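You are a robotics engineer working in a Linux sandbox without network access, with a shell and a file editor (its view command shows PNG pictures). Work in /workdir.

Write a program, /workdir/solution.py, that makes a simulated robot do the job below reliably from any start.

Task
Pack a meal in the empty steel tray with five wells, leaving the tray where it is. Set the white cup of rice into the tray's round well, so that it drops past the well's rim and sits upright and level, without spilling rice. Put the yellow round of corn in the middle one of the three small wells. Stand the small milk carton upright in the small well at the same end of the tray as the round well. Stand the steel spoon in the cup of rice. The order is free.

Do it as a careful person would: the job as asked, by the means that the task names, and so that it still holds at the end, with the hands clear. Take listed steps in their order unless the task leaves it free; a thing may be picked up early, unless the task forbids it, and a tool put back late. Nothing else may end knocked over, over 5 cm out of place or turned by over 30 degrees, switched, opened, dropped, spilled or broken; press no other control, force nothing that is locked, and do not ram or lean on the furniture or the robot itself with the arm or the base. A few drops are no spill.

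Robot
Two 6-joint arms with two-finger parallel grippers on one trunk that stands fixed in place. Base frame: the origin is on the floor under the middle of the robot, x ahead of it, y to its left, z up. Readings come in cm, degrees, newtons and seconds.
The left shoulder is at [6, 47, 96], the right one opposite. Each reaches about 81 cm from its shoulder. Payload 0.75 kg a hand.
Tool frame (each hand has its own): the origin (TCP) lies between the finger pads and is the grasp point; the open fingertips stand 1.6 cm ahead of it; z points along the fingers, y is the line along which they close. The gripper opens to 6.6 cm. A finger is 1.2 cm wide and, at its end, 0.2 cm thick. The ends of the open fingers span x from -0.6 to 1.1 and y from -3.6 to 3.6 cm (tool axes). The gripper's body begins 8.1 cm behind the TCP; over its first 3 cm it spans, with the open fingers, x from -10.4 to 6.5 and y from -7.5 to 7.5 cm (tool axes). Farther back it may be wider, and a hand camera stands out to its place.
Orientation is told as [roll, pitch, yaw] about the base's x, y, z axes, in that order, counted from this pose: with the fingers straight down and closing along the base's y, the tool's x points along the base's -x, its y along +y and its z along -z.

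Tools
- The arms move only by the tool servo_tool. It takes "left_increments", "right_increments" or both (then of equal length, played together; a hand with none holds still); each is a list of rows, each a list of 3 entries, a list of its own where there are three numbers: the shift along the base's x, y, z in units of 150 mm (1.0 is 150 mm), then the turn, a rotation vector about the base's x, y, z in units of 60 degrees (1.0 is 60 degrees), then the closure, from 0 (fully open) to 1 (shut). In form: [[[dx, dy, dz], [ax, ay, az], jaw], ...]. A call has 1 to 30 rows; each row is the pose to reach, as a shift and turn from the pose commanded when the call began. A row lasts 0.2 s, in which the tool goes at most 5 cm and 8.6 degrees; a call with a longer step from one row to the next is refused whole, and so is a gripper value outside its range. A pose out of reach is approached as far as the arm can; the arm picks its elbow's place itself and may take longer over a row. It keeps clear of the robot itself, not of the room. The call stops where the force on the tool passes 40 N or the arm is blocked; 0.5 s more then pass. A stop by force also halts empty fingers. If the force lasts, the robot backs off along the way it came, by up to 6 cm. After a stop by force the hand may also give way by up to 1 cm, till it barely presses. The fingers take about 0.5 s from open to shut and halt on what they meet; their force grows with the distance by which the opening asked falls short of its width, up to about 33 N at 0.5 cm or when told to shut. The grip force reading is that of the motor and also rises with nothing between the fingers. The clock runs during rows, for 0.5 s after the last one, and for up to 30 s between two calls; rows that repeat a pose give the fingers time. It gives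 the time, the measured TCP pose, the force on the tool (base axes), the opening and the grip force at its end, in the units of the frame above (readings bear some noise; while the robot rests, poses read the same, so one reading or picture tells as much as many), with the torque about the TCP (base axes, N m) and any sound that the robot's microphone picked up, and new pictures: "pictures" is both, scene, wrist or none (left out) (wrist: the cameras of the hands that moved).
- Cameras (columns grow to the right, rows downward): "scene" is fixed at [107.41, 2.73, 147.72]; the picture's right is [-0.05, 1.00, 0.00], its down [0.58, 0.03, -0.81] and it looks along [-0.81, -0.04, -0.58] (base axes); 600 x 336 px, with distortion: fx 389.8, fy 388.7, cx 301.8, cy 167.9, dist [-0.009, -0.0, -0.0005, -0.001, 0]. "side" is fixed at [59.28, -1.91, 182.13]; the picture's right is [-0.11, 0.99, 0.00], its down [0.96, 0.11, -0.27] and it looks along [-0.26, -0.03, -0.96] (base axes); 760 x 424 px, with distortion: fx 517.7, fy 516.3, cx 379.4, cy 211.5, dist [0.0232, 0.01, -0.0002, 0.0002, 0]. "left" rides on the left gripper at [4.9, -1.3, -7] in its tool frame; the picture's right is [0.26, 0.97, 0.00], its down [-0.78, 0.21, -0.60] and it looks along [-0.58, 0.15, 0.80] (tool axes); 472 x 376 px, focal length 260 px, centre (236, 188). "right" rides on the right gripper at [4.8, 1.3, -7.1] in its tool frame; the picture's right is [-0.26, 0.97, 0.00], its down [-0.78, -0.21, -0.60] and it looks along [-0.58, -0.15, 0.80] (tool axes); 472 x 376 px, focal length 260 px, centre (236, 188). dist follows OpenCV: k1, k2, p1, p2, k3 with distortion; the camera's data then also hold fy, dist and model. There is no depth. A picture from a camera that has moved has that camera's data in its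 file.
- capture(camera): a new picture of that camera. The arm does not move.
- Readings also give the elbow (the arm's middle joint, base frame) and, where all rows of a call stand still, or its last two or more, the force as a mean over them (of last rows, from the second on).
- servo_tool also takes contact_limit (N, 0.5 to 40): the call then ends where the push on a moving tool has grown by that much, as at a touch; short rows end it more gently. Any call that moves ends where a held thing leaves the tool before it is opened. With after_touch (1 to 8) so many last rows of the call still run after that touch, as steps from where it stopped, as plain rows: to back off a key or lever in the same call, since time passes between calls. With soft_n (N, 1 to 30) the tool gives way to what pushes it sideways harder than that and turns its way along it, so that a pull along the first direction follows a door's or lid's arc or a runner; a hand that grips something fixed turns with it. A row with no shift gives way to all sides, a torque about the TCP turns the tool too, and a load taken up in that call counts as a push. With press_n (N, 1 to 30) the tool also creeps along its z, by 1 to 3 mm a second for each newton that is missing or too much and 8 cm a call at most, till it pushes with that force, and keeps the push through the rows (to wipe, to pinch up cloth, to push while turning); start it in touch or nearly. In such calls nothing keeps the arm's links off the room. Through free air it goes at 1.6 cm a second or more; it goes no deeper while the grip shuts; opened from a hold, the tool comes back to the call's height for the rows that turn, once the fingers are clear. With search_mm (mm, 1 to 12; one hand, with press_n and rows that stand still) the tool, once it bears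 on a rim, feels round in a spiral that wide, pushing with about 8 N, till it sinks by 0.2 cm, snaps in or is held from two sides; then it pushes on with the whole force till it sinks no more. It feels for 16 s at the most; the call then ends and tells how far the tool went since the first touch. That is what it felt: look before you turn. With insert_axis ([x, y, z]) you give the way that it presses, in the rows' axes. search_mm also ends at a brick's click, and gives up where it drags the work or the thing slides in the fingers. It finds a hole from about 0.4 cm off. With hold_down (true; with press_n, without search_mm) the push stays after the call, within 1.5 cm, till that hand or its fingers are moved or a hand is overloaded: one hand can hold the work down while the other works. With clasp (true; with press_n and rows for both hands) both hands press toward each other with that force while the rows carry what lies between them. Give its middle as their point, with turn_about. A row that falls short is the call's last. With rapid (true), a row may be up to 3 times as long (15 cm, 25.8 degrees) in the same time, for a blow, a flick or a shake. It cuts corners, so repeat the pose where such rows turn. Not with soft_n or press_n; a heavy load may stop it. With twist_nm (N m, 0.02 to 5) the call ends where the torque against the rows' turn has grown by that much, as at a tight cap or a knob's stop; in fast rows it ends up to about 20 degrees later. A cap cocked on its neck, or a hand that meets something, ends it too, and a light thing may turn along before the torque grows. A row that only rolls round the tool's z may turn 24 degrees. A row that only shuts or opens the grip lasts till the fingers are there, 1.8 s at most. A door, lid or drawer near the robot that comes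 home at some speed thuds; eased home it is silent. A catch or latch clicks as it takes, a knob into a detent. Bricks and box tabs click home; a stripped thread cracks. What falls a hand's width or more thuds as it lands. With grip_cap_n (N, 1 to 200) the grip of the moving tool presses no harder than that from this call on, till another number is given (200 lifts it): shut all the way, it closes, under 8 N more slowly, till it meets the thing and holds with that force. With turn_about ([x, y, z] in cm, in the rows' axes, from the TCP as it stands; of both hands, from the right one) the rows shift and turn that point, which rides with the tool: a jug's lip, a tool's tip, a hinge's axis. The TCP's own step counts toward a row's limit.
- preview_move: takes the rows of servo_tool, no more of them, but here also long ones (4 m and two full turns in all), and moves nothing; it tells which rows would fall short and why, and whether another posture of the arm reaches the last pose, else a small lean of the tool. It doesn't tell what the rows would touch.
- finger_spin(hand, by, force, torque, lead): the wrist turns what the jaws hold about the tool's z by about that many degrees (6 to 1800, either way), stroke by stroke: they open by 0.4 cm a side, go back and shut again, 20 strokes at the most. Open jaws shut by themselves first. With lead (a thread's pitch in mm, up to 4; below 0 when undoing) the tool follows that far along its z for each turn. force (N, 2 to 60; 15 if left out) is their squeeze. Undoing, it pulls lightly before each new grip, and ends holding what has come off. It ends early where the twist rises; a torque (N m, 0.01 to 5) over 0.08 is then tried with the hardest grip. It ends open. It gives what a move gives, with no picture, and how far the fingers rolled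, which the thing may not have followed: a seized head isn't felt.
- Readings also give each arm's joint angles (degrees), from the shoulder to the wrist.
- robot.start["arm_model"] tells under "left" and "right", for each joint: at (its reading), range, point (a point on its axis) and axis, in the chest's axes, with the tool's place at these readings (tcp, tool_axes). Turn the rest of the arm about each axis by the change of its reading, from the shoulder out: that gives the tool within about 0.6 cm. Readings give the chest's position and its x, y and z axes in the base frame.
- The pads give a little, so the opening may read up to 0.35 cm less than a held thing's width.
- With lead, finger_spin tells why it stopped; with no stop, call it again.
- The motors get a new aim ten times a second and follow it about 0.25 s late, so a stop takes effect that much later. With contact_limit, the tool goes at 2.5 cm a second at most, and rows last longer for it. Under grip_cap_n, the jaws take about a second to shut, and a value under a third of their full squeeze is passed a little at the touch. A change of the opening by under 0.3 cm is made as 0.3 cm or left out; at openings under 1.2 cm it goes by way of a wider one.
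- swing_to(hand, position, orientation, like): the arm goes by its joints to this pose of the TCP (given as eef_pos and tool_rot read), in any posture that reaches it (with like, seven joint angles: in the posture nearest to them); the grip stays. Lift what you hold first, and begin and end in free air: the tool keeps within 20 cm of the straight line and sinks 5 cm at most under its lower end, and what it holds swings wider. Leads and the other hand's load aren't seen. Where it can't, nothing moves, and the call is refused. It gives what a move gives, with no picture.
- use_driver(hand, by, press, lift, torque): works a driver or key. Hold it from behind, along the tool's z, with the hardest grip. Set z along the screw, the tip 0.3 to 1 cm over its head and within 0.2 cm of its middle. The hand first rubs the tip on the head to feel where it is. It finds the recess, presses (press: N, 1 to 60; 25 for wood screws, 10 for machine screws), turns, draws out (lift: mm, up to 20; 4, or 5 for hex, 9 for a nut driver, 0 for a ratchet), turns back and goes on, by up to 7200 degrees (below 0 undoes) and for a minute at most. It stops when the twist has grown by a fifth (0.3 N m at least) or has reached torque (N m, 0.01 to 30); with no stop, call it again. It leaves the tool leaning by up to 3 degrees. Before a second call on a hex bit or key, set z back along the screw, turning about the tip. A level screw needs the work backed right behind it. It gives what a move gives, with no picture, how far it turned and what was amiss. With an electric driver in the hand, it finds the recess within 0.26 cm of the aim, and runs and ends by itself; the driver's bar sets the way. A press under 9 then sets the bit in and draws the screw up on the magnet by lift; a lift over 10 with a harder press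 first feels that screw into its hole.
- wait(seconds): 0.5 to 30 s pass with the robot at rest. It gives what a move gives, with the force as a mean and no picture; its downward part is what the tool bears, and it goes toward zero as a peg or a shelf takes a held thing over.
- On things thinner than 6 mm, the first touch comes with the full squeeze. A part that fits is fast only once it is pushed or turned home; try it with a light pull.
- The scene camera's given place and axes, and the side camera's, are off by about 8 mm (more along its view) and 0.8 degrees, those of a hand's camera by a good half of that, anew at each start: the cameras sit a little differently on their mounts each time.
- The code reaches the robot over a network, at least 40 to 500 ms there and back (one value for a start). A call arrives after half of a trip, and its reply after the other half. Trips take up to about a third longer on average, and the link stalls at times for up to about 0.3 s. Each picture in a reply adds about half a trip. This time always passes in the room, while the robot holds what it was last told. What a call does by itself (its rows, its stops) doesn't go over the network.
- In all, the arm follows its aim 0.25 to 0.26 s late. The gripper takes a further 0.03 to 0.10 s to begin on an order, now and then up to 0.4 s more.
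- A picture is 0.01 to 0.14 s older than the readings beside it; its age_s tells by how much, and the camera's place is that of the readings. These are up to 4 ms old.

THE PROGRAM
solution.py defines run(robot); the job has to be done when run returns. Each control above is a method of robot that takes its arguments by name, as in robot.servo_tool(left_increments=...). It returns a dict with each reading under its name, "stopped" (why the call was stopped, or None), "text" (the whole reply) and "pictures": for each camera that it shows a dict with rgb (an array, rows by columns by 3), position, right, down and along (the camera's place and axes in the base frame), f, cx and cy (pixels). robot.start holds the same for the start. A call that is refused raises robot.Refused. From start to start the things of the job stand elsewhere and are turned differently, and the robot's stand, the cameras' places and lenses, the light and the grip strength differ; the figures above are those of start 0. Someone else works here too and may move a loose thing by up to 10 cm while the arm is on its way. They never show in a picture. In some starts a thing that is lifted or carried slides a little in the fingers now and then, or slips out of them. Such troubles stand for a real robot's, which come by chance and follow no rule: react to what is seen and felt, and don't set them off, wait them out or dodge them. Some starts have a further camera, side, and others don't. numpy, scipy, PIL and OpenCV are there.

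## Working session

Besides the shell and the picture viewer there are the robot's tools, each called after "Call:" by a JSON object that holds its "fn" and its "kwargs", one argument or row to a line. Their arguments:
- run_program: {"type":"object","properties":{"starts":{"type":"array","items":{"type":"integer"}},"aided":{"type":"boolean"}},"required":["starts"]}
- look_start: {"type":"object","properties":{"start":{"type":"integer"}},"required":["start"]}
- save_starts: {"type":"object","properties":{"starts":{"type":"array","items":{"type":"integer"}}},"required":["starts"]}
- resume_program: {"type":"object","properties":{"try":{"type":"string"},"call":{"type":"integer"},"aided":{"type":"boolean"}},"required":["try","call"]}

Start 0 reads:
t: 0.0
left_eef_pos: [26.31, 12.2, 110.64]
left_tool_rot: [0.6, 0.4, -0.1]
left_force: [0.5, 1.1, -1.6]
left_ft_torque: [-0.08, 0.01, 0.02]
left_grip_width: 6.6
left_grasp_force: 0.0
left_joint angles: [59.7, 10.3, 0.0, 67.9, 0.1, 102.6, 59.6]
left_elbow: [11.69, 37.3, 124.5]
right_eef_pos: [26.7, -11.43, 110.7]
right_tool_rot: [-0.6, 0.3, 0.0]
right_force: [-1.0, -1.3, -0.7]
right_ft_torque: [0.09, -0.02, -0.01]
right_grip_width: 6.6
right_grasp_force: 0.1
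right_joint angles: [59.8, 12.1, 0.0, 65.3, 0.0, 103.3, 59.8]
right_elbow: [12.1, -36.49, 124.11]
chest position: [-0.01, -0.01, 96.01]
chest axes: [[1.0, 0.0, 0.0], [0.0, 1.0, 0.0], [0.0, 0.0, 1.0]]
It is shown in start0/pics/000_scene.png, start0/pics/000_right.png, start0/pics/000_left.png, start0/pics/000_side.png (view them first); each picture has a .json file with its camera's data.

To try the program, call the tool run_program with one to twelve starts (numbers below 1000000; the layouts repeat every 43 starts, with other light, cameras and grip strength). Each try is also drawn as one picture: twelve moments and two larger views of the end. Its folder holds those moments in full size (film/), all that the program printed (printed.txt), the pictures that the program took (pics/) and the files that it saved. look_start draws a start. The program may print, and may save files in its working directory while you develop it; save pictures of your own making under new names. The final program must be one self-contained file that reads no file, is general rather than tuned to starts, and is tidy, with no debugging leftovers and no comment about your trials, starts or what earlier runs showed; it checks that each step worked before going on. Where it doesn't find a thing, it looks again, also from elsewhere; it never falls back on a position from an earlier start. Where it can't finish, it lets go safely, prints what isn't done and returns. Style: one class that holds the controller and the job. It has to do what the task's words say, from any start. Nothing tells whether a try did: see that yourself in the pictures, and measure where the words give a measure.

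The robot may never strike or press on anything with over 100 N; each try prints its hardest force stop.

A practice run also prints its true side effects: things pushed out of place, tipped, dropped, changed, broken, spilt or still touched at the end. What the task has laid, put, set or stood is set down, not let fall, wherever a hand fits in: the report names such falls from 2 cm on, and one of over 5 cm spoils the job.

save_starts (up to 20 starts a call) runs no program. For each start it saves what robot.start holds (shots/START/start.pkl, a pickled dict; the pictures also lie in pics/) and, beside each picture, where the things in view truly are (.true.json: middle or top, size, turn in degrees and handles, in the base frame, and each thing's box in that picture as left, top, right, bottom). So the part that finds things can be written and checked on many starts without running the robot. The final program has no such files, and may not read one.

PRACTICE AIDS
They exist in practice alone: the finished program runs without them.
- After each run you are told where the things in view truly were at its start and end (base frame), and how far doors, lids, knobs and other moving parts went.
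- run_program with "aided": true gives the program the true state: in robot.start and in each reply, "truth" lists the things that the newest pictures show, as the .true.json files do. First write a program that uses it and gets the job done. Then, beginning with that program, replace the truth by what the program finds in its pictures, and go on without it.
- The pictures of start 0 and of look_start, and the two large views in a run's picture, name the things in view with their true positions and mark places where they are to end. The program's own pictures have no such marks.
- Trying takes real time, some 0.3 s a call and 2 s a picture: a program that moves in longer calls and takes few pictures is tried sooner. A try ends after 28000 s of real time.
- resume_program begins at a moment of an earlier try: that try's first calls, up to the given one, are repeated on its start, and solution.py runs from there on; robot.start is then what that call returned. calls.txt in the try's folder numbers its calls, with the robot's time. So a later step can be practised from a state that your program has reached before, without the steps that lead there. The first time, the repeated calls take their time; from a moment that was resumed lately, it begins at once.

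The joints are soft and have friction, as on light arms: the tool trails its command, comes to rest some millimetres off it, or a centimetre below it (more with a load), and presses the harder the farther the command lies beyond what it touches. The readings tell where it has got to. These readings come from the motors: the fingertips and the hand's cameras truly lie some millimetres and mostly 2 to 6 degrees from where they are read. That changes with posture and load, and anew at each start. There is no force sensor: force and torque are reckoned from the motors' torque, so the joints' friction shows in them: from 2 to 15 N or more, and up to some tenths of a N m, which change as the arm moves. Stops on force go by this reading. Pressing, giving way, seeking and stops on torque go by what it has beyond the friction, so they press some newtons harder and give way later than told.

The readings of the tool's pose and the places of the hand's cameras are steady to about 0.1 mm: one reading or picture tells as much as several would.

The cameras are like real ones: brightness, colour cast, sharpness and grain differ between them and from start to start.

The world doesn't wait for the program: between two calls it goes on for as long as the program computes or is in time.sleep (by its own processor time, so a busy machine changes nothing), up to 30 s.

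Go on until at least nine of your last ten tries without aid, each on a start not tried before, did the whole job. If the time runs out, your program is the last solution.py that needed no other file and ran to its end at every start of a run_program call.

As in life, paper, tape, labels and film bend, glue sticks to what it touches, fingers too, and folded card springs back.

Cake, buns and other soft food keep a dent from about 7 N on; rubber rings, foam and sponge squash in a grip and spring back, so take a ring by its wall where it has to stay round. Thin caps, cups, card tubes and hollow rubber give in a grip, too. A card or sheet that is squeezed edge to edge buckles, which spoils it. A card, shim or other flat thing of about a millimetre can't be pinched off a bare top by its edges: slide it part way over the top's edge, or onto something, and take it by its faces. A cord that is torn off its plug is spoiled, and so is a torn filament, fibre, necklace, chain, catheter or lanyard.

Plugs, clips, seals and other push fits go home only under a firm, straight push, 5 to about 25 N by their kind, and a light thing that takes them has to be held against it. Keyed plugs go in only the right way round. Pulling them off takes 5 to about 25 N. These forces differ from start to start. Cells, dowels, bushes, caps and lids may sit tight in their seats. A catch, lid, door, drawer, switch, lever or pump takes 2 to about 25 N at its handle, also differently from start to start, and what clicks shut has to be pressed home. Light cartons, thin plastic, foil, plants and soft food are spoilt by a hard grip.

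```bash
cd /workdir; ls -laR . | head -50; cat start0/pics/*.json; nproc; free -g; python3 -c "import cv2, scipy, numpy; print(cv2.__version__, scipy.__version__, numpy.__version__)"; pip list 2>/dev/null
```

```text
.:
total 16
drwxr-xr-x  4 agent agent 4096 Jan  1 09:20 .
drwxr-xr-x 22 root  root  4096 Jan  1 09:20 ..
drwxr-xr-x  2 agent agent 4096 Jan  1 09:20 pics
drwxr-xr-x  3 agent agent 4096 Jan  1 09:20 start0

./pics:
total 8
drwxr-xr-x 2 agent agent 4096 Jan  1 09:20 .
drwxr-xr-x 4 agent agent 4096 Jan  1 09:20 ..

./start0:
total 12
drwxr-xr-x 3 agent agent 4096 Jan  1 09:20 .
drwxr-xr-x 4 agent agent 4096 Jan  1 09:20 ..
drwxr-xr-x 2 agent agent 4096 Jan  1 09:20 pics

./start0/pics:
total 1308
drwxr-xr-x 2 agent agent   4096 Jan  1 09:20 .
drwxr-xr-x 3 agent agent   4096 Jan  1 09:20 ..
-rw-r--r-- 1 agent agent    195 Jan  1  1970 000_left.json
-rw-r--r-- 1 agent agent 256487 Jan  1  1970 000_left.png
-rw-r--r-- 1 agent agent    198 Jan  1  1970 000_right.json
-rw-r--r-- 1 agent agent 278276 Jan  1  1970 000_right.png
-rw-r--r-- 1 agent agent    271 Jan  1  1970 000_scene.json
-rw-r--r-- 1 agent agent 304749 Jan  1  1970 000_scene.png
-rw-r--r-- 1 agent agent    271 Jan  1  1970 000_side.json
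-rw-r--r-- 1 agent agent 468134 Jan  1  1970 000_side.png
{"position": [21.44, 10.76, 117.66], "right": [-0.2543, 0.967, 0.0147], "down": [0.7803, 0.1962, 0.5938], "along": [0.5712, 0.1624, -0.8046], "f": 260.4, "cx": 236.0, "cy": 188.0, "age_s": 0.041}{"position": [21.96, -10.18, 117.87], "right": [0.2564, 0.9666, -0.0094], "down": [0.7785, -0.2007, 0.5946], "along": [0.5728, -0.1597, -0.804], "f": 260.4, "cx": 236.0, "cy": 188.0, "age_s": 0.042}{"position": [107.41, 2.73, 147.72], "right": [-0.051, 0.9987, 0.0], "down": [0.5834, 0.0298, -0.8116], "along": [-0.8106, -0.0414, -0.5842], "f": 389.8, "cx": 301.8, "cy": 167.9, "fy": 388.7, "dist": [-0.009, -0.0, -0.0005, -0.001, 0], "model": "radial", "age_s": 0.017}{"position": [59.28, -1.91, 182.13], "right": [-0.1111, 0.9938, 0.0], "down": [0.9583, 0.1072, -0.265], "along": [-0.2634, -0.0295, -0.9642], "f": 517.7, "cx": 379.4, "cy": 211.5, "fy": 516.3, "dist": [0.0232, 0.01, -0.0002, 0.0002, 0], "model": "radial", "age_s": 0.026}2
               total        used        free      shared  buff/cache   available
Mem:               3           0           3           0           0           3
Swap:              0           0           0
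4.12.0 1.16.1 2.3.5
```

View /workdir/start0/pics/000_scene.png

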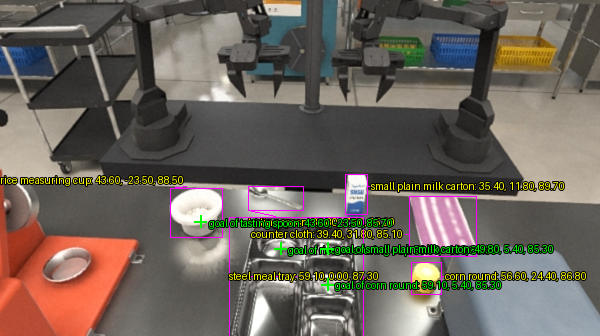

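View /workdir/start0/pics/000_side.png

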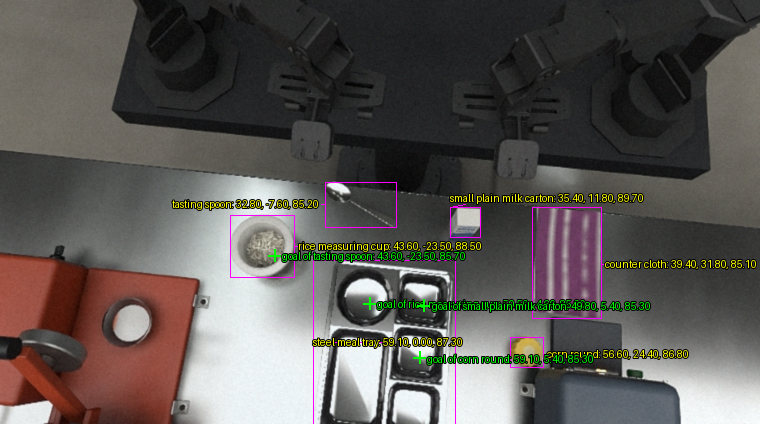

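View /workdir/start0/pics/000_left.png

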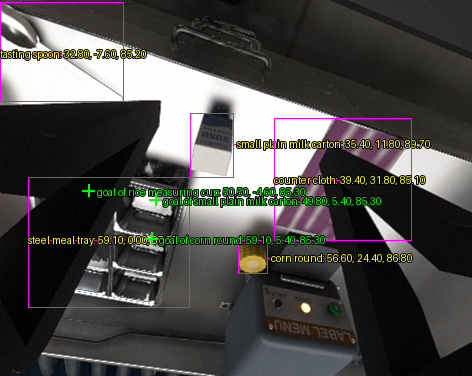

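View /workdir/start0/pics/000_right.png

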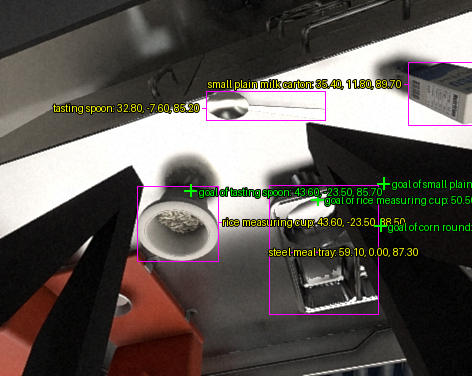

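Call:
{"fn": "save_starts", "kwargs": {
  "starts": [0,1,2,3,4,5,6,7,8,9,10,11,12,13,14,15,16,17,18,19]
}}

```text
shots/0: start.pkl, pics/000_scene.true.json, pics/000_right.true.json, pics/000_left.true.json, pics/000_side.true.json
shots/1: start.pkl, pics/000_scene.true.json, pics/000_right.true.json, pics/000_left.true.json, pics/000_side.true.json
shots/2: start.pkl, pics/000_scene.true.json, pics/000_right.true.json, pics/000_left.true.json, pics/000_side.true.json
shots/3: start.pkl, pics/000_scene.true.json, pics/000_right.true.json, pics/000_left.true.json, pics/000_side.true.json
shots/4: start.pkl, pics/000_scene.true.json, pics/000_right.true.json, pics/000_left.true.json, pics/000_side.true.json
shots/5: start.pkl, pics/000_scene.true.json, pics/000_right.true.json, pics/000_left.true.json, pics/000_side.true.json
shots/6: start.pkl, pics/000_scene.true.json, pics/000_right.true.json, pics/000_left.true.json, pics/000_side.true.json
shots/7: start.pkl, pics/000_scene.true.json, pics/000_right.true.json, pics/000_left.true.json, pics/000_side.true.json
shots/8: start.pkl, pics/000_scene.true.json, pics/000_right.true.json, pics/000_left.true.json, pics/000_side.true.json
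shots/9: start.pkl, pics/000_scene.true.json, pics/000_right.true.json, pics/000_left.true.json, pics/000_side.true.json
shots/10: start.pkl, pics/000_scene.true.json, pics/000_right.true.json, pics/000_left.true.json, pics/000_side.true.json
shots/11: start.pkl, pics/000_scene.true.json, pics/000_right.true.json, pics/000_left.true.json, pics/000_side.true.json
shots/12: start.pkl, pics/000_scene.true.json, pics/000_right.true.json, pics/000_left.true.json, pics/000_side.true.json
shots/13: start.pkl, pics/000_scene.true.json, pics/000_right.true.json, pics/000_left.true.json, pics/000_side.true.json
shots/14: start.pkl, pics/000_scene.true.json, pics/000_right.true.json, pics/000_left.true.json, pics/000_side.true.json
shots/15: start.pkl, pics/000_scene.true.json, pics/000_right.true.json, pics/000_left.true.json, pics/000_side.true.json
shots/16: start.pkl, pics/000_scene.true.json, pics/000_right.true.json, pics/000_left.true.json, pics/000_side.true.json
shots/17: start.pkl, pics/000_scene.true.json, pics/000_right.true.json, pics/000_left.true.json, pics/000_side.true.json
shots/18: start.pkl, pics/000_scene.true.json, pics/000_right.true.json, pics/000_left.true.json, pics/000_side.true.json
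shots/19: start.pkl, pics/000_scene.true.json, pics/000_right.true.json, pics/000_left.true.json, pics/000_side.true.json
```

```bash
cd /workdir; ls shots shots/0 shots/0/*; cat shots/0/pics/*scene*.true.json
```

```text
shots/0/start.pkl

shots:
0
1
10
11
12
13
14
15
16
17
18
19
2
3
4
5
6
7
8
9

shots/0:
pics
start.pkl

shots/0/pics:
000_left.json
000_left.png
000_left.true.json
000_right.json
000_right.png
000_right.true.json
000_scene.json
000_scene.png
000_scene.true.json
000_side.json
000_side.png
000_side.true.json
{"time_s": 0.0, "things": [{"name": "rice measuring cup", "centre": [43.6, -23.5, 88.5], "size": [9.0, 9.0, 7.0], "yaw": -164.0, "tilt": 0, "foot_top_z": [85.0, 92.0], "box": [170, 188, 222, 237]}, {"name": "left meal tray round well", "top": [50.5, -4.6, 85.3], "size": [9.2, 9.2], "yaw": -90.0}, {"name": "corn round", "centre": [56.6, 24.4, 86.8], "size": [4.9, 4.7, 3.6], "yaw": 75.0, "tilt": 0, "foot_top_z": [85.0, 88.6], "box": [411, 262, 441, 294]}, {"name": "left meal tray middle small well", "top": [59.1, 5.4, 85.3], "size": [7.6, 7.6], "yaw": -90.0}, {"name": "small plain milk carton", "centre": [35.4, 11.8, 89.7], "size": [4.0, 3.2, 9.5], "yaw": 94.0, "tilt": 0, "foot_top_z": [85.0, 94.5], "box": [345, 174, 367, 214]}, {"name": "left meal tray corner well", "top": [49.8, 5.4, 85.3], "size": [7.6, 7.8], "yaw": -90.0}, {"name": "tasting spoon", "centre": [32.8, -7.6, 85.2], "size": [15.2, 3.6, 0.8], "yaw": -113.0, "tilt": 3, "foot_top_z": [84.5, 86.0], "box": [248, 186, 303, 210]}, {"name": "counter cloth", "centre": [39.4, 31.8, 85.1], "corners": [[29.3, 38.0, 85.1], [29.5, 26.1, 85.1], [49.5, 25.9, 85.1], [49.4, 37.8, 85.1]], "top_z": 85.8, "own_corners": [[49.5, 25.9, 85.1], [49.4, 26.1, 85.3], [29.4, 26.4, 85.2], [29.5, 26.1, 85.1]], "lies_open":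 0.52, "box": [409, 196, 476, 256]}, {"name": "steel meal tray", "centre": [59.1, 0.0, 87.3], "size": [21.6, 29.6, 4.6], "yaw": -90.0, "tilt": 0, "foot_top_z": [85.0, 89.6], "box": [229, 217, 363, 338]}]}
```

Call:
{"fn": "save_starts", "kwargs": {
  "starts": [20,21,22,23,24,25,26,27,28,29,30,31,32]
}}

```text
shots/20: start.pkl, pics/000_scene.true.json, pics/000_right.true.json, pics/000_left.true.json, pics/000_side.true.json
shots/21: start.pkl, pics/000_scene.true.json, pics/000_right.true.json, pics/000_left.true.json, pics/000_side.true.json
shots/22: start.pkl, pics/000_scene.true.json, pics/000_right.true.json, pics/000_left.true.json, pics/000_side.true.json
shots/23: start.pkl, pics/000_scene.true.json, pics/000_right.true.json, pics/000_left.true.json, pics/000_side.true.json
shots/24: start.pkl, pics/000_scene.true.json, pics/000_right.true.json, pics/000_left.true.json, pics/000_side.true.json
shots/25: start.pkl, pics/000_scene.true.json, pics/000_right.true.json, pics/000_left.true.json, pics/000_side.true.json
shots/26: start.pkl, pics/000_scene.true.json, pics/000_right.true.json, pics/000_left.true.json, pics/000_side.true.json
shots/27: start.pkl, pics/000_scene.true.json, pics/000_right.true.json, pics/000_left.true.json, pics/000_side.true.json
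shots/28: start.pkl, pics/000_scene.true.json, pics/000_right.true.json, pics/000_left.true.json, pics/000_side.true.json
shots/29: start.pkl, pics/000_scene.true.json, pics/000_right.true.json, pics/000_left.true.json, pics/000_side.true.json
shots/30: start.pkl, pics/000_scene.true.json, pics/000_right.true.json, pics/000_left.true.json, pics/000_side.true.json
shots/31: start.pkl, pics/000_scene.true.json, pics/000_right.true.json, pics/000_left.true.json, pics/000_side.true.json
shots/32: start.pkl, pics/000_scene.true.json, pics/000_right.true.json, pics/000_left.true.json, pics/000_side.true.json
```

```bash
cd /workdir; cat > summ.py <<'E'
import json,glob,pickle,os,sys
for s in sorted(int(x) for x in os.listdir('shots')):
    d={}
    for f in glob.glob(f'shots/{s}/pics/*.true.json'):
        for t in json.load(open(f))['things']: d[t['name']]=t
    st=pickle.load(open(f'shots/{s}/start.pkl','rb'))
    print(s, list(st['pictures']), st['chest position'], st['left_eef_pos'],st['right_eef_pos'], st['pictures']['scene']['position'], st['pictures']['scene']['rgb'].shape)
    for n,t in sorted(d.items()):
        print('    ',n,t.get('centre',t.get('top')),t.get('size'),t.get('yaw'),t.get('tilt'),t.get('foot_top_z'))
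E
python3 summ.py | head -230; python3 -c "
import pickle
st=pickle.load(open('shots/0/start.pkl','rb'))
for k,v in st.items():
    if k!='pictures': print(k,v)
print({k:v for k,v in st['pictures']['scene'].items() if k!='rgb'})
"
```

```text
0 ['scene', 'right', 'left', 'side'] [-0.01, -0.01, 96.01] [26.31, 12.2, 110.64] [26.7, -11.43, 110.7] [107.41   2.73 147.72] (336, 600, 3)
     corn round [56.6, 24.4, 86.8] [4.9, 4.7, 3.6] 75.0 0 [85.0, 88.6]
     counter cloth [39.4, 31.8, 85.1] None None None None
     left meal tray corner well [49.8, 5.4, 85.3] [7.6, 7.8] -90.0 None None
     left meal tray middle small well [59.1, 5.4, 85.3] [7.6, 7.6] -90.0 None None
     left meal tray round well [50.5, -4.6, 85.3] [9.2, 9.2] -90.0 None None
     rice measuring cup [43.6, -23.5, 88.5] [9.0, 9.0, 7.0] -164.0 0 [85.0, 92.0]
     small plain milk carton [35.4, 11.8, 89.7] [4.0, 3.2, 9.5] 94.0 0 [85.0, 94.5]
     steel meal tray [59.1, 0.0, 87.3] [21.6, 29.6, 4.6] -90.0 0 [85.0, 89.6]
     tasting spoon [32.8, -7.6, 85.2] [15.2, 3.6, 0.8] -113.0 3 [84.5, 86.0]
1 ['scene', 'right', 'left', 'side'] [0.01, -0.01, 96.0] [29.08, 20.28, 110.73] [27.91, -7.88, 110.59] [ 90.06   3.36 158.52] (336, 600, 3)
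     corn round [47.4, 26.4, 86.8] [4.9, 4.7, 3.6] 110.0 0 [85.0, 88.6]
     counter cloth [39.4, 36.9, 85.1] None None None None
     label printer start button [58.3, 45.0, 93.2] None None None None
     left meal tray corner well [40.4, 10.4, 85.3] [7.6, 7.8] -90.0 None None
     left meal tray middle small well [49.7, 10.4, 85.3] [7.6, 7.6] -90.0 None None
     left meal tray round well [41.1, 0.4, 85.3] [9.2, 9.2] -90.0 None None
     rice measuring cup [44.8, -18.4, 88.5] [9.0, 9.0, 7.0] 87.0 0 [85.0, 92.0]
     small plain milk carton [37.9, 23.0, 89.7] [4.0, 3.2, 9.5] -126.0 0 [85.0, 94.5]
     steel meal tray [49.7, 5.0, 87.3] [21.6, 29.6, 4.6] -90.0 0 [85.0, 89.6]
     tasting spoon [31.7, -0.4, 85.2] [15.2, 3.6, 0.8] 90.0 3 [84.5, 86.0]
2 ['scene', 'right', 'left', 'side'] [0.0, 0.0, 96.0] [28.64, 4.94, 110.55] [29.01, -20.36, 113.77] [ 22.14 -70.8  148.71] (336, 600, 3)
     corn round [47.8, 19.4, 86.8] [4.9, 4.7, 3.6] 162.0 0 [85.0, 88.6]
     counter cloth [39.4, 31.8, 85.1] None None None None
     cup sealer lever [65.2, -45.0, 110.3] None None None None
     left meal tray corner well [51.2, -11.8, 85.3] [7.6, 7.8] 3.0 None None
     left meal tray middle small well [50.7, -2.5, 85.3] [7.6, 7.6] 3.0 None None
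     left meal tray round well [61.1, -10.6, 85.3] [9.2, 9.2] 3.0 None None
     rice measuring cup [44.1, -33.7, 88.5] [9.0, 9.0, 7.0] -169.0 0 [85.0, 92.0]
     small plain milk carton [40.0, 6.8, 89.7] [4.0, 3.2, 9.5] 158.0 0 [85.0, 94.5]
     steel meal tray [56.1, -2.2, 87.3] [21.6, 29.6, 4.6] 3.0 0 [85.0, 89.6]
     tasting spoon [37.9, -12.3, 85.2] [15.2, 3.6, 0.8] -94.0 3 [84.5, 86.0]
3 ['scene', 'right', 'left', 'side'] [0.01, 0.0, 96.0] [27.74, 8.37, 110.59] [27.24, -10.02, 110.7] [117.09  49.37 174.84] (336, 600, 3)
     corn round [40.2, 18.7, 86.8] [4.9, 4.7, 3.6] 89.0 0 [85.0, 88.6]
     counter cloth [39.4, 31.9, 85.1] None None None None
     left meal tray corner well [62.5, 12.0, 85.3] [7.6, 7.8] -174.0 None None
     left meal tray middle small well [63.5, 2.8, 85.3] [7.6, 7.6] -174.0 None None
     left meal tray round well [52.7, 10.3, 85.3] [9.2, 9.2] -174.0 None None
     rice measuring cup [43.4, -33.7, 88.5] [9.0, 9.0, 7.0] -156.0 0 [85.0, 92.0]
     small plain milk carton [33.9, 15.9, 89.7] [4.0, 3.2, 9.5] -164.0 0 [85.0, 94.5]
     steel meal tray [58.1, 2.2, 87.3] [21.6, 29.6, 4.6] -174.0 0 [85.0, 89.6]
     tasting spoon [31.9, 2.7, 85.2] [15.2, 3.6, 0.8] 79.0 3 [84.5, 86.0]
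4 ['scene', 'right', 'left', 'side'] [0.02, -0.03, 95.99] [27.76, 8.52, 110.6] [30.14, -18.69, 110.73] [ 71.37  46.62 141.86] (336, 600, 3)
     corn round [50.9, 11.5, 86.8] [4.9, 4.7, 3.6] 68.0 0 [85.0, 88.6]
     counter cloth [39.4, 31.8, 85.1] None None None None
     cup sealer lever [65.2, -45.0, 110.3] None None None None
     left meal tray corner well [45.7, -1.1, 85.3] [7.6, 7.8] -90.0 None None
     left meal tray middle small well [55.0, -1.1, 85.3] [7.6, 7.6] -90.0 None None
     left meal tray round well [46.4, -11.1, 85.3] [9.2, 9.2] -90.0 None None
     rice measuring cup [43.1, -26.2, 88.5] [9.0, 9.0, 7.0] -173.0 0 [85.0, 92.0]
     small plain milk carton [32.0, -0.3, 89.7] [4.0, 3.2, 9.5] 147.0 0 [85.0, 94.5]
     steel meal tray [55.0, -6.5, 87.3] [21.6, 29.6, 4.6] -90.0 0 [85.0, 89.6]
     tasting spoon [37.0, -11.9, 85.2] [15.2, 3.6, 0.8] 90.0 3 [84.5, 86.0]
5 ['scene', 'right', 'left', 'side'] [0.02, 0.02, 96.0] [39.7, 46.98, 113.55] [30.65, -28.53, 113.94] [ 34.    64.7  172.25] (336, 600, 3)
     corn round [50.2, 11.4, 86.8] [4.9, 4.7, 3.6] 69.0 0 [85.0, 88.6]
     counter cloth [44.4, 31.8, 85.1] None None None None
     cup sealer lever [70.2, -45.0, 110.3] None None None None
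     label printer start button [63.3, 40.0, 93.2] None None None None
     left meal tray corner well [50.7, -6.3, 85.3] [7.6, 7.8] -90.0 None None
     left meal tray middle small well [60.0, -6.3, 85.3] [7.6, 7.6] -90.0 None None
     left meal tray round well [51.4, -16.3, 85.3] [9.2, 9.2] -90.0 None None
     rice measuring cup [49.9, -42.5, 88.5] [9.0, 9.0, 7.0] 178.0 0 [85.0, 92.0]
     small plain milk carton [43.3, 8.6, 89.7] [4.0, 3.2, 9.5] -12.0 0 [85.0, 94.5]
     steel meal tray [60.0, -11.7, 87.3] [21.6, 29.6, 4.6] -90.0 0 [85.0, 89.6]
     tasting spoon [38.3, -10.9, 85.2] [15.2, 3.6, 0.8] -57.0 3 [84.5, 86.0]
6 ['scene', 'right', 'left', 'side'] [-0.0, 0.0, 96.01] [27.91, 8.15, 110.63] [27.19, -10.14, 110.64] [ 52.61  49.15 169.29] (336, 600, 3)
     corn round [53.3, 26.4, 86.8] [4.9, 4.7, 3.6] 23.0 0 [85.0, 88.6]
     counter cloth [44.4, 36.8, 85.1] None None None None
     left meal tray corner well [55.1, -2.0, 85.3] [7.6, 7.8] -31.0 None None
     left meal tray middle small well [60.0, 5.9, 85.3] [7.6, 7.6] -31.0 None None
     left meal tray round well [64.0, -6.6, 85.3] [9.2, 9.2] -31.0 None None
     rice measuring cup [49.4, -26.8, 88.5] [9.0, 9.0, 7.0] 173.0 0 [85.0, 92.0]
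     small plain milk carton [40.5, 20.6, 89.7] [4.0, 3.2, 9.5] -4.0 0 [85.0, 94.5]
     steel meal tray [64.6, 3.1, 87.3] [21.6, 29.6, 4.6] -31.0 0 [85.0, 89.6]
     tasting spoon [37.2, -1.4, 85.2] [15.2, 3.6, 0.8] 96.0 3 [84.5, 86.0]
7 ['scene', 'right', 'left', 'side'] [0.0, -0.01, 96.01] [28.04, 7.67, 110.63] [27.0, -10.62, 110.65] [170.11  -6.17 191.65] (336, 600, 3)
     corn round [44.1, 26.0, 86.8] [4.9, 4.7, 3.6] -18.0 0 [85.0, 88.6]
     counter cloth [39.4, 36.8, 85.1] None None None None
     left meal tray corner well [50.3, 7.7, 85.3] [7.6, 7.8] -94.0 None None
     left meal tray middle small well [59.6, 7.0, 85.3] [7.6, 7.6] -94.0 None None
     left meal tray round well [50.3, -2.3, 85.3] [9.2, 9.2] -94.0 None None
     rice measuring cup [35.6, -29.3, 88.5] [9.0, 9.0, 7.0] 108.0 0 [85.0, 92.0]
     small plain milk carton [37.1, 7.7, 89.7] [4.0, 3.2, 9.5] 112.0 0 [85.0, 94.5]
     steel meal tray [59.2, 1.6, 87.3] [21.6, 29.6, 4.6] -94.0 0 [85.0, 89.6]
     tasting spoon [35.0, -14.5, 85.2] [15.2, 3.6, 0.8] 72.0 3 [84.5, 86.0]
8 ['scene', 'right', 'left', 'side'] [-0.01, 0.02, 95.99] [28.71, 4.38, 110.57] [33.47, -25.14, 110.74] [ 96.87   9.21 157.05] (336, 600, 3)
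     corn round [50.7, 19.8, 86.8] [4.9, 4.7, 3.6] -170.0 0 [85.0, 88.6]
     counter cloth [39.4, 31.8, 85.1] None None None None
     cup sealer lever [65.2, -45.0, 110.3] None None None None
     cup sealer switch [48.7, -59.5, 89.0] None None None None
     left meal tray corner well [48.9, -7.9, 85.3] [7.6, 7.8] -61.0 None None
     left meal tray middle small well [57.1, -3.4, 85.3] [7.6, 7.6] -61.0 None None
     left meal tray round well [54.5, -16.3, 85.3] [9.2, 9.2] -61.0 None None
     rice measuring cup [36.6, -34.4, 88.5] [9.0, 9.0, 7.0] 33.0 0 [85.0, 92.0]
     small plain milk carton [33.6, 8.3, 89.7] [4.0, 3.2, 9.5] 37.0 0 [85.0, 94.5]
     steel meal tray [59.7, -8.1, 87.3] [21.6, 29.6, 4.6] -61.0 0 [85.0, 89.6]
     tasting spoon [32.9, -10.4, 85.2] [15.2, 3.6, 0.8] 91.0 3 [84.5, 86.0]
9 ['scene', 'right', 'left', 'side'] [0.01, -0.01, 96.0] [29.99, 18.82, 113.48] [27.41, -9.5, 110.58] [ 94.36  10.57 159.79] (336, 600, 3)
     corn round [48.2, 21.8, 86.8] [4.9, 4.7, 3.6] 179.0 0 [85.0, 88.6]
     counter cloth [39.4, 36.9, 85.1] None None None None
     label printer start button [58.3, 45.0, 93.2] None None None None
     left meal tray corner well [49.1, 10.4, 85.3] [7.6, 7.8] -90.0 None None
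     left meal tray middle small well [58.4, 10.4, 85.3] [7.6, 7.6] -90.0 None None
     left meal tray round well [49.8, 0.4, 85.3] [9.2, 9.2] -90.0 None None
     rice measuring cup [40.2, -17.1, 88.5] [9.0, 9.0, 7.0] -172.0 0 [85.0, 92.0]
     small plain milk carton [34.9, 18.3, 89.7] [4.0, 3.2, 9.5] -156.0 0 [85.0, 94.5]
     steel meal tray [58.4, 5.0, 87.3] [21.6, 29.6, 4.6] -90.0 0 [85.0, 89.6]
     tasting spoon [35.0, -1.8, 85.2] [15.2, 3.6, 0.8] -119.0 3 [84.5, 86.0]
10 ['scene', 'right', 'left', 'side'] [-0.01, -0.01, 96.0] [28.88, 3.39, 110.77] [33.49, -25.09, 110.71] [105.08  25.59 144.16] (336, 600, 3)
     corn round [54.7, 13.7, 86.8] [4.9, 4.7, 3.6] -76.0 0 [85.0, 88.6]
     counter cloth [39.4, 31.8, 85.1] None None None None
     cup sealer lever [65.2, -45.0, 110.3] None None None None
     cup sealer switch [48.7, -59.5, 89.0] None None None None
     left meal tray corner well [68.6, -23.1, 85.3] [7.6, 7.8] 80.0 None None
     left meal tray middle small well [59.4, -21.5, 85.3] [7.6, 7.6] 80.0 None None
     left meal tray round well [69.6, -13.1, 85.3] [9.2, 9.2] 80.0 None None
     rice measuring cup [38.1, -36.9, 88.5] [9.0, 9.0, 7.0] 154.0 0 [85.0, 92.0]
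     small plain milk carton [36.7, 4.1, 89.7] [4.0, 3.2, 9.5] -66.0 0 [85.0, 94.5]
     steel meal tray [60.3, -16.2, 87.3] [21.6, 29.6, 4.6] 80.0 0 [85.0, 89.6]
     tasting spoon [35.1, -12.4, 85.2] [15.2, 3.6, 0.8] -85.0 3 [84.5, 86.0]
11 ['scene', 'right', 'left', 'side'] [0.0, 0.01, 96.02] [26.47, 11.94, 110.66] [31.1, -17.03, 110.69] [ 77.34 -45.9  148.66] (336, 600, 3)
     corn round [41.9, 18.0, 86.8] [4.9, 4.7, 3.6] 104.0 0 [85.0, 88.6]
     counter cloth [39.4, 31.8, 85.1] None None None None
     cup sealer lever [65.2, -45.0, 110.3] None None None None
     left meal tray corner well [39.3, 5.4, 85.3] [7.6, 7.8] -90.0 None None
     left meal tray middle small well [48.6, 5.4, 85.3] [7.6, 7.6] -90.0 None None
     left meal tray round well [40.0, -4.6, 85.3] [9.2, 9.2] -90.0 None None
     rice measuring cup [36.4, -23.7, 88.5] [9.0, 9.0, 7.0] -100.0 0 [85.0, 92.0]
     small plain milk carton [34.6, 15.8, 89.7] [4.0, 3.2, 9.5] 28.0 0 [85.0, 94.5]
     steel meal tray [48.6, 0.0, 87.3] [21.6, 29.6, 4.6] -90.0 0 [85.0, 89.6]
     tasting spoon [35.9, -14.3, 85.2] [15.2, 3.6, 0.8] 176.0 3 [84.5, 86.0]
12 ['scene', 'right', 'left', 'side'] [0.01, -0.01, 95.98] [31.05, 17.15, 110.71] [27.9, -7.98, 110.59] [113.53 -58.82 163.66] (336, 600, 3)
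     corn round [54.2, 22.5, 86.8] [4.9, 4.7, 3.6] -52.0 0 [85.0, 88.6]
     counter cloth [44.4, 36.8, 85.1] None None None None
     left meal tray corner well [46.9, 10.4, 85.3] [7.6, 7.8] -90.0 None None
     left meal tray middle small well [56.2, 10.4, 85.3] [7.6, 7.6] -90.0 None None
     left meal tray round well [47.6, 0.4, 85.3] [9.2, 9.2] -90.0 None None
     rice measuring cup [47.5, -17.3, 88.5] [9.0, 9.0, 7.0] -91.0 0 [85.0, 92.0]
     small plain milk carton [43.3, 19.6, 89.7] [4.0, 3.2, 9.5] 5.0 0 [85.0, 94.5]
     steel meal tray [56.2, 5.0, 87.3] [21.6, 29.6, 4.6] -90.0 0 [85.0, 89.6]
     tasting spoon [38.2, -0.4, 85.2] [15.2, 3.6, 0.8] 90.0 3 [84.5, 86.0]
13 ['scene', 'right', 'left', 'side'] [0.0, -0.01, 95.99] [28.55, 5.16, 110.5] [30.94, -17.29, 110.71] [ 65.46  39.29 163.63] (336, 600, 3)
     corn round [40.1, 19.6, 86.8] [4.9, 4.7, 3.6] -94.0 0 [85.0, 88.6]
     counter cloth [39.4, 31.8, 85.1] None None None None
     cup sealer lever [65.2, -45.0, 110.3] None None None None
     left meal tray corner well [50.4, 3.8, 85.3] [7.6, 7.8] -102.0 None None
     left meal tray middle small well [59.5, 1.9, 85.3] [7.6, 7.6] -102.0 None None
     left meal tray round well [49.0, -6.1, 85.3] [9.2, 9.2] -102.0 None None
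     rice measuring cup [41.5, -34.0, 88.5] [9.0, 9.0, 7.0] -122.0 0 [85.0, 92.0]
     small plain milk carton [31.5, 14.5, 89.7] [4.0, 3.2, 9.5] -126.0 0 [85.0, 94.5]
     steel meal tray [58.4, -3.4, 87.3] [21.6, 29.6, 4.6] -102.0 0 [85.0, 89.6]
     tasting spoon [34.7, -17.5, 85.2] [15.2, 3.6, 0.8] 58.0 3 [84.5, 86.0]
14 ['scene', 'right', 'left', 'side'] [-0.0, -0.01, 96.0] [26.36, 12.18, 110.68] [26.28, -12.33, 110.62] [ 91.4   35.46 155.13] (336, 600, 3)
     corn round [50.9, 30.1, 86.8] [4.9, 4.7, 3.6] 59.0 0 [85.0, 88.6]
     counter cloth [39.3, 41.9, 85.1] None None None None
     cup sealer lever [65.2, -35.0, 110.3] None None None None
     left meal tray corner well [45.7, 5.2, 85.3] [7.6, 7.8] -90.0 None None
     left meal tray middle small well [55.0, 5.2, 85.3] [7.6, 7.6] -90.0 None None
     left meal tray round well [46.4, -4.8, 85.3] [9.2, 9.2] -90.0 None None
     rice measuring cup [38.4, -24.9, 88.5] [9.0, 9.0, 7.0] 37.0 0 [85.0, 92.0]
     small plain milk carton [33.8, 17.2, 89.7] [4.0, 3.2, 9.5] 13.0 0 [85.0, 94.5]
     steel meal tray [55.0, -0.2, 87.3] [21.6, 29.6, 4.6] -90.0 0 [85.0, 89.6]
     tasting spoon [32.2, -7.3, 85.2] [15.2, 3.6, 0.8] -70.0 3 [84.5, 86.0]
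15 ['scene', 'right', 'left', 'side'] [0.01, -0.0, 96.0] [28.89, 3.26, 110.52] [30.72, -28.4, 116.25] [ 91.14  -6.63 166.57] (336, 600, 3)
     corn round [47.0, 14.2, 86.8] [4.9, 4.7, 3.6] -9.0 0 [85.0, 88.6]
     counter cloth [44.4, 26.8, 85.1] None None None None
     left meal tray corner well [54.5, -13.4, 85.3] [7.6, 7.8] -60.0 None None
     left meal tray middle small well [62.6, -8.7, 85.3] [7.6, 7.6] -60.0 None None
     left meal tray round well [60.2, -21.7, 85.3] [9.2, 9.2] -60.0 None None
     rice measuring cup [39.7, -38.6, 88.5] [9.0, 9.0, 7.0] -143.0 0 [85.0, 92.0]
     small plain milk carton [40.3, 4.1, 89.7] [4.0, 3.2, 9.5] -148.0 0 [85.0, 94.5]
     tasting spoon [36.7, -9.4, 85.2] [15.2, 3.6, 0.8] -83.0 3 [84.5, 86.0]
16 ['scene', 'right', 'left', 'side'] [0.01, 0.01, 95.99] [28.0, 7.64, 112.88] [28.95, -20.34, 110.77] [ 92.19 -12.2  160.32] (336, 600, 3)
     corn round [43.4, 14.2, 86.8] [4.9, 4.7, 3.6] -47.0 0 [85.0, 88.6]
     counter cloth [39.4, 26.8, 85.1] None None None None
     left meal tray corner well [49.1, 0.4, 85.3] [7.6, 7.8] -90.0 None None
     left meal tray middle small well [58.4, 0.4, 85.3] [7.6, 7.6] -90.0 None None
     left meal tray round well [49.8, -9.6, 85.3] [9.2, 9.2] -90.0 None None
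     rice measuring cup [46.2, -29.3, 88.5] [9.0, 9.0, 7.0] -96.0 0 [85.0, 92.0]
     small plain milk carton [39.7, 4.5, 89.7] [4.0, 3.2, 9.5] 46.0 0 [85.0, 94.5]
     steel meal tray [58.4, -5.0, 87.3] [21.6, 29.6, 4.6] -90.0 0 [85.0, 89.6]
     tasting spoon [35.3, -17.3, 85.2] [15.2, 3.6, 0.8] 113.0 3 [84.5, 86.0]
17 ['scene', 'right', 'left', 'side'] [0.01, -0.01, 96.0] [28.45, 5.67, 110.58] [35.97, -28.26, 110.75] [110.51  -4.24 151.53] (336, 600, 3)
     corn round [42.2, 17.7, 86.8] [4.9, 4.7, 3.6] 20.0 0 [85.0, 88.6]
     counter cloth [39.4, 26.8, 85.1] None None None None
     cup sealer lever [65.2, -50.0, 110.3] None None None None
     cup sealer switch [48.7, -64.5, 89.0] None None None None
     left meal tray corner well [62.2, -17.9, 85.3] [7.6, 7.8] 85.0 None None
     left meal tray middle small well [52.9, -17.1, 85.3] [7.6, 7.6] 85.0 None None
     left meal tray round well [62.4, -7.9, 85.3] [9.2, 9.2] 85.0 None None
     rice measuring cup [53.1, -31.2, 88.5] [9.0, 9.0, 7.0] -177.0 0 [85.0, 92.0]
     small plain milk carton [34.0, 11.4, 89.7] [4.0, 3.2, 9.5] 5.0 0 [85.0, 94.5]
     steel meal tray [53.4, -11.7, 87.3] [21.6, 29.6, 4.6] 85.0 0 [85.0, 89.6]
     tasting spoon [33.4, -20.1, 85.2] [15.2, 3.6, 0.8] 93.0 3 [84.5, 86.0]
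18 ['scene', 'right', 'left', 'side'] [0.0, -0.01, 96.0] [28.5, 5.61, 110.61] [28.96, -75.47, 109.43] [122.64  -7.73 150.73] (336, 600, 3)
     corn round [48.6, 14.2, 86.8] [4.9, 4.7, 3.6] 118.0 0 [85.0, 88.6]
     counter cloth [39.4, 31.9, 85.1] None None None None
     left meal tray corner well [51.4, 0.9, 85.3] [7.6, 7.8] -114.0 None None
     left meal tray middle small well [59.9, -2.8, 85.3] [7.6, 7.6] -114.0 None None
     left meal tray round well [48.0, -8.5, 85.3] [9.2, 9.2] -114.0 None None
     rice measuring cup [59.2, -30.4, 88.5] [9.0, 9.0, 7.0] 7.0 0 [85.0, 92.0]
     small plain milk carton [39.0, 12.0, 89.7] [4.0, 3.2, 9.5] 170.0 0 [85.0, 94.5]
     steel meal tray [57.7, -7.8, 87.3] [21.6, 29.6, 4.6] -114.0 0 [85.0, 89.6]
     tasting spoon [32.1, -11.2, 85.2] [15.2, 3.6, 0.8] -92.0 3 [84.5, 86.0]
19 ['scene', 'right', 'left', 'side'] [-0.0, -0.0, 96.0] [31.31, 16.62, 110.67] [28.5, -5.53, 110.56] [ 83.47 -57.94 198.81] (336, 600, 3)
     corn round [37.8, 31.8, 86.8] [4.9, 4.7, 3.6] -87.0 0 [85.0, 88.6]
     counter cloth [39.4, 41.8, 85.1] None None None None
     left meal tray corner well [63.7, 14.8, 85.3] [7.6, 7.8] 173.0 None None
     left meal tray middle small well [62.6, 5.5, 85.3] [7.6, 7.6] 173.0 None None
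     left meal tray round well [53.7, 15.3, 85.3] [9.2, 9.2] 173.0 None None
     rice measuring cup [34.4, -17.9, 88.5] [9.0, 9.0, 7.0] -164.0 0 [85.0, 92.0]
     small plain milk carton [31.8, 14.1, 89.7] [4.0, 3.2, 9.5] 104.0 0 [85.0, 94.5]
     steel meal tray [57.2, 6.2, 87.3] [21.6, 29.6, 4.6] 173.0 0 [85.0, 89.6]
     tasting spoon [32.2, -2.9, 85.2] [15.2, 3.6, 0.8] 98.0 3 [84.5, 86.0]
20 ['scene', 'right', 'left', 'side'] [-0.0, 0.0, 96.02] [27.29, 9.98, 110.61] [27.63, -8.98, 110.59] [ 91.01 -37.57 160.47] (336, 600, 3)
     corn round [41.8, 29.0, 86.8] [4.9, 4.7, 3.6] 130.0 0 [85.0, 88.6]
     counter cloth [39.3, 41.9, 85.1] None None None None
     left meal tray corner well [61.0, -5.5, 85.3] [7.6, 7.8] 70.0 None None
     left meal tray middle small well [52.3, -2.2, 85.3] [7.6, 7.6] 70.0 None None
     left meal tray round well [63.9, 4.1, 85.3] [9.2, 9.2] 70.0 None None
     rice measuring cup [40.2, -20.6, 88.5] [9.0, 9.0, 7.0] -80.0 0 [85.0, 92.0]
     small plain milk carton [31.3, 21.1, 89.7] [4.0, 3.2, 9.5] -105.0 0 [85.0, 94.5]
     steel meal tray [54.2, 2.8, 87.3] [21.6, 29.6, 4.6] 70.0 0 [85.0, 89.6]
     tasting spoon [31.7, 4.6, 85.2] [15.2, 3.6, 0.8] 90.0 3 [84.5, 86.0]
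21 ['scene', 'right', 'left', 'side'] [0.0, 0.0, 96.0] [27.4, 9.7, 110.6] [31.09, -16.97, 110.67] [ 54.78 -75.04 144.8 ] (336, 600, 3)
     corn round [36.9, 27.4, 86.8] [4.9, 4.7, 3.6] -134.0 0 [85.0, 88.6]
     counter cloth [39.4, 36.8, 85.1] None None None None
     cup sealer lever [65.2, -40.0, 110.3] None None None None
     left meal tray corner well [47.8, -5.5, 85.3] [7.6, 7.8] 13.0 None None
     left meal tray middle small well [45.7, 3.6, 85.3] [7.6, 7.6] 13.0 None None
stopped None
text t: 0.0
left_eef_pos: [26.31, 12.2, 110.64]
left_tool_rot: [0.6, 0.4, -0.1]
left_force: [0.5, 1.1, -1.6]
left_ft_torque: [-0.08, 0.01, 0.02]
left_grip_width: 6.6
left_grasp_force: 0.0
left_joint angles: [59.7, 10.3, 0.0, 67.9, 0.1, 102.6, 59.6]
left_elbow: [11.69, 37.3, 124.5]
right_eef_pos: [26.7, -11.43, 110.7]
right_tool_rot: [-0.6, 0.3, 0.0]
right_force: [-1.0, -1.3, -0.7]
right_ft_torque: [0.09, -0.02, -0.01]
right_grip_width: 6.6
right_grasp_force: 0.1
right_joint angles: [59.8, 12.1, 0.0, 65.3, 0.0, 103.3, 59.8]
right_elbow: [12.1, -36.49, 124.11]
chest position: [-0.01, -0.01, 96.01]
chest axes: [[1.0, 0.0, 0.0], [0.0, 1.0, 0.0], [0.0, 0.0, 1.0]]
t 0.0
left_eef_pos [26.31, 12.2, 110.64]
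left_tool_rot [0.6, 0.4, -0.1]
left_force [0.5, 1.1, -1.6]
left_ft_torque [-0.08, 0.01, 0.02]
left_grip_width 6.6
left_grasp_force 0.0
left_joint angles [59.7, 10.3, 0.0, 67.9, 0.1, 102.6, 59.6]
left_elbow [11.69, 37.3, 124.5]
right_eef_pos [26.7, -11.43, 110.7]
right_tool_rot [-0.6, 0.3, 0.0]
right_force [-1.0, -1.3, -0.7]
right_ft_torque [0.09, -0.02, -0.01]
right_grip_width 6.6
right_grasp_force 0.1
right_joint angles [59.8, 12.1, 0.0, 65.3, 0.0, 103.3, 59.8]
right_elbow [12.1, -36.49, 124.11]
chest position [-0.01, -0.01, 96.01]
chest axes [[1.0, 0.0, 0.0], [0.0, 1.0, 0.0], [0.0, 0.0, 1.0]]
arm_model {'left': {'at': [59.69, 10.27, 0.0, 67.9, 0.07, 102.61, 59.57], 'range': [[-175.0, 175.0], [-104.0, 70.0], [0.0, 0.0], [2.0, 178.0], [-175.0, 175.0], [-105.0, 126.0], [-175.0, 175.0]], 'point': [[6.0, 47.0, -4.8], [6.0, 47.0, 0.0], [6.0, 47.0, 0.0], [11.65, 37.33, 28.46], [21.53, 20.43, 32.56], [26.47, 11.98, 34.61], [26.39, 12.09, 24.14]], 'axis': [[0.0, 0.0, -1.0], [0.8633, 0.5046, 0.0], [0.0, 0.0, 0.0], [0.8633, 0.5046, 0.0], [-0.4939, 0.845, -0.2051], [0.8635, 0.5044, -0.0012], [0.0078, -0.0111, 0.9999]], 'slides': [False, False, False, False, False, False, False], 'tcp': [26.32, 12.2, 14.64], 'tool_axes': [[-1.0, 0.0016, 0.007], [0.0017, 0.9999, 0.011], [-0.007, 0.0111, -0.9999]]}, 'right': {'at': [59.82, 12.08, 0.0, 65.26, -0.03, 103.33, 59.78], 'range': [[-175.0, 175.0], [-104.0, 70.0], [0.0, 0.0], [2.0, 178.0], [-175.0, 175.0], [-105.0, 126.0], [-175.0, 175.0]], 'point': [[6.0, -47.0, -4.81], [6.0, -47.0, 0.0], [6.0, -47.0, 0.0], [12.08, -36.54, 28.09], [21.89, -19.67, 32.47], [26.8, -11.23, 34.66], [26.74, -11.34, 24.19]], 'axis': [[0.0, 0.0, 1.0], [-0.8645, 0.5027, 0.0], [0.0, 0.0, 0.0], [-0.8645, 0.5027, 0.0], [0.4905, 0.8435, 0.2192], [-0.8644, 0.5028, -0.0005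], [-0.0054, -0.0103, -0.9999]], 'slides': [False, False, False, False, False, False, False], 'tcp': [26.7, -11.44, 14.69], 'tool_axes': [[-1.0, 0.0002, 0.0046], [0.0002, 0.9999, -0.0103], [-0.0046, -0.0103, -0.9999]]}}
{'position': array([107.41,   2.73, 147.72]), 'right': array([-0.051 ,  0.9987,  0.    ]), 'down': array([ 0.5834,  0.0298, -0.8116]), 'along': array([-0.8106, -0.0414, -0.5842]), 'f': 389.8, 'cx': 301.8, 'cy': 167.9, 'fy': 388.7, 'dist': array([-0.009 , -0.    , -0.0005, -0.001 ,  0.    ]), 'model': 'radial', 'age_s': 0.017}
```

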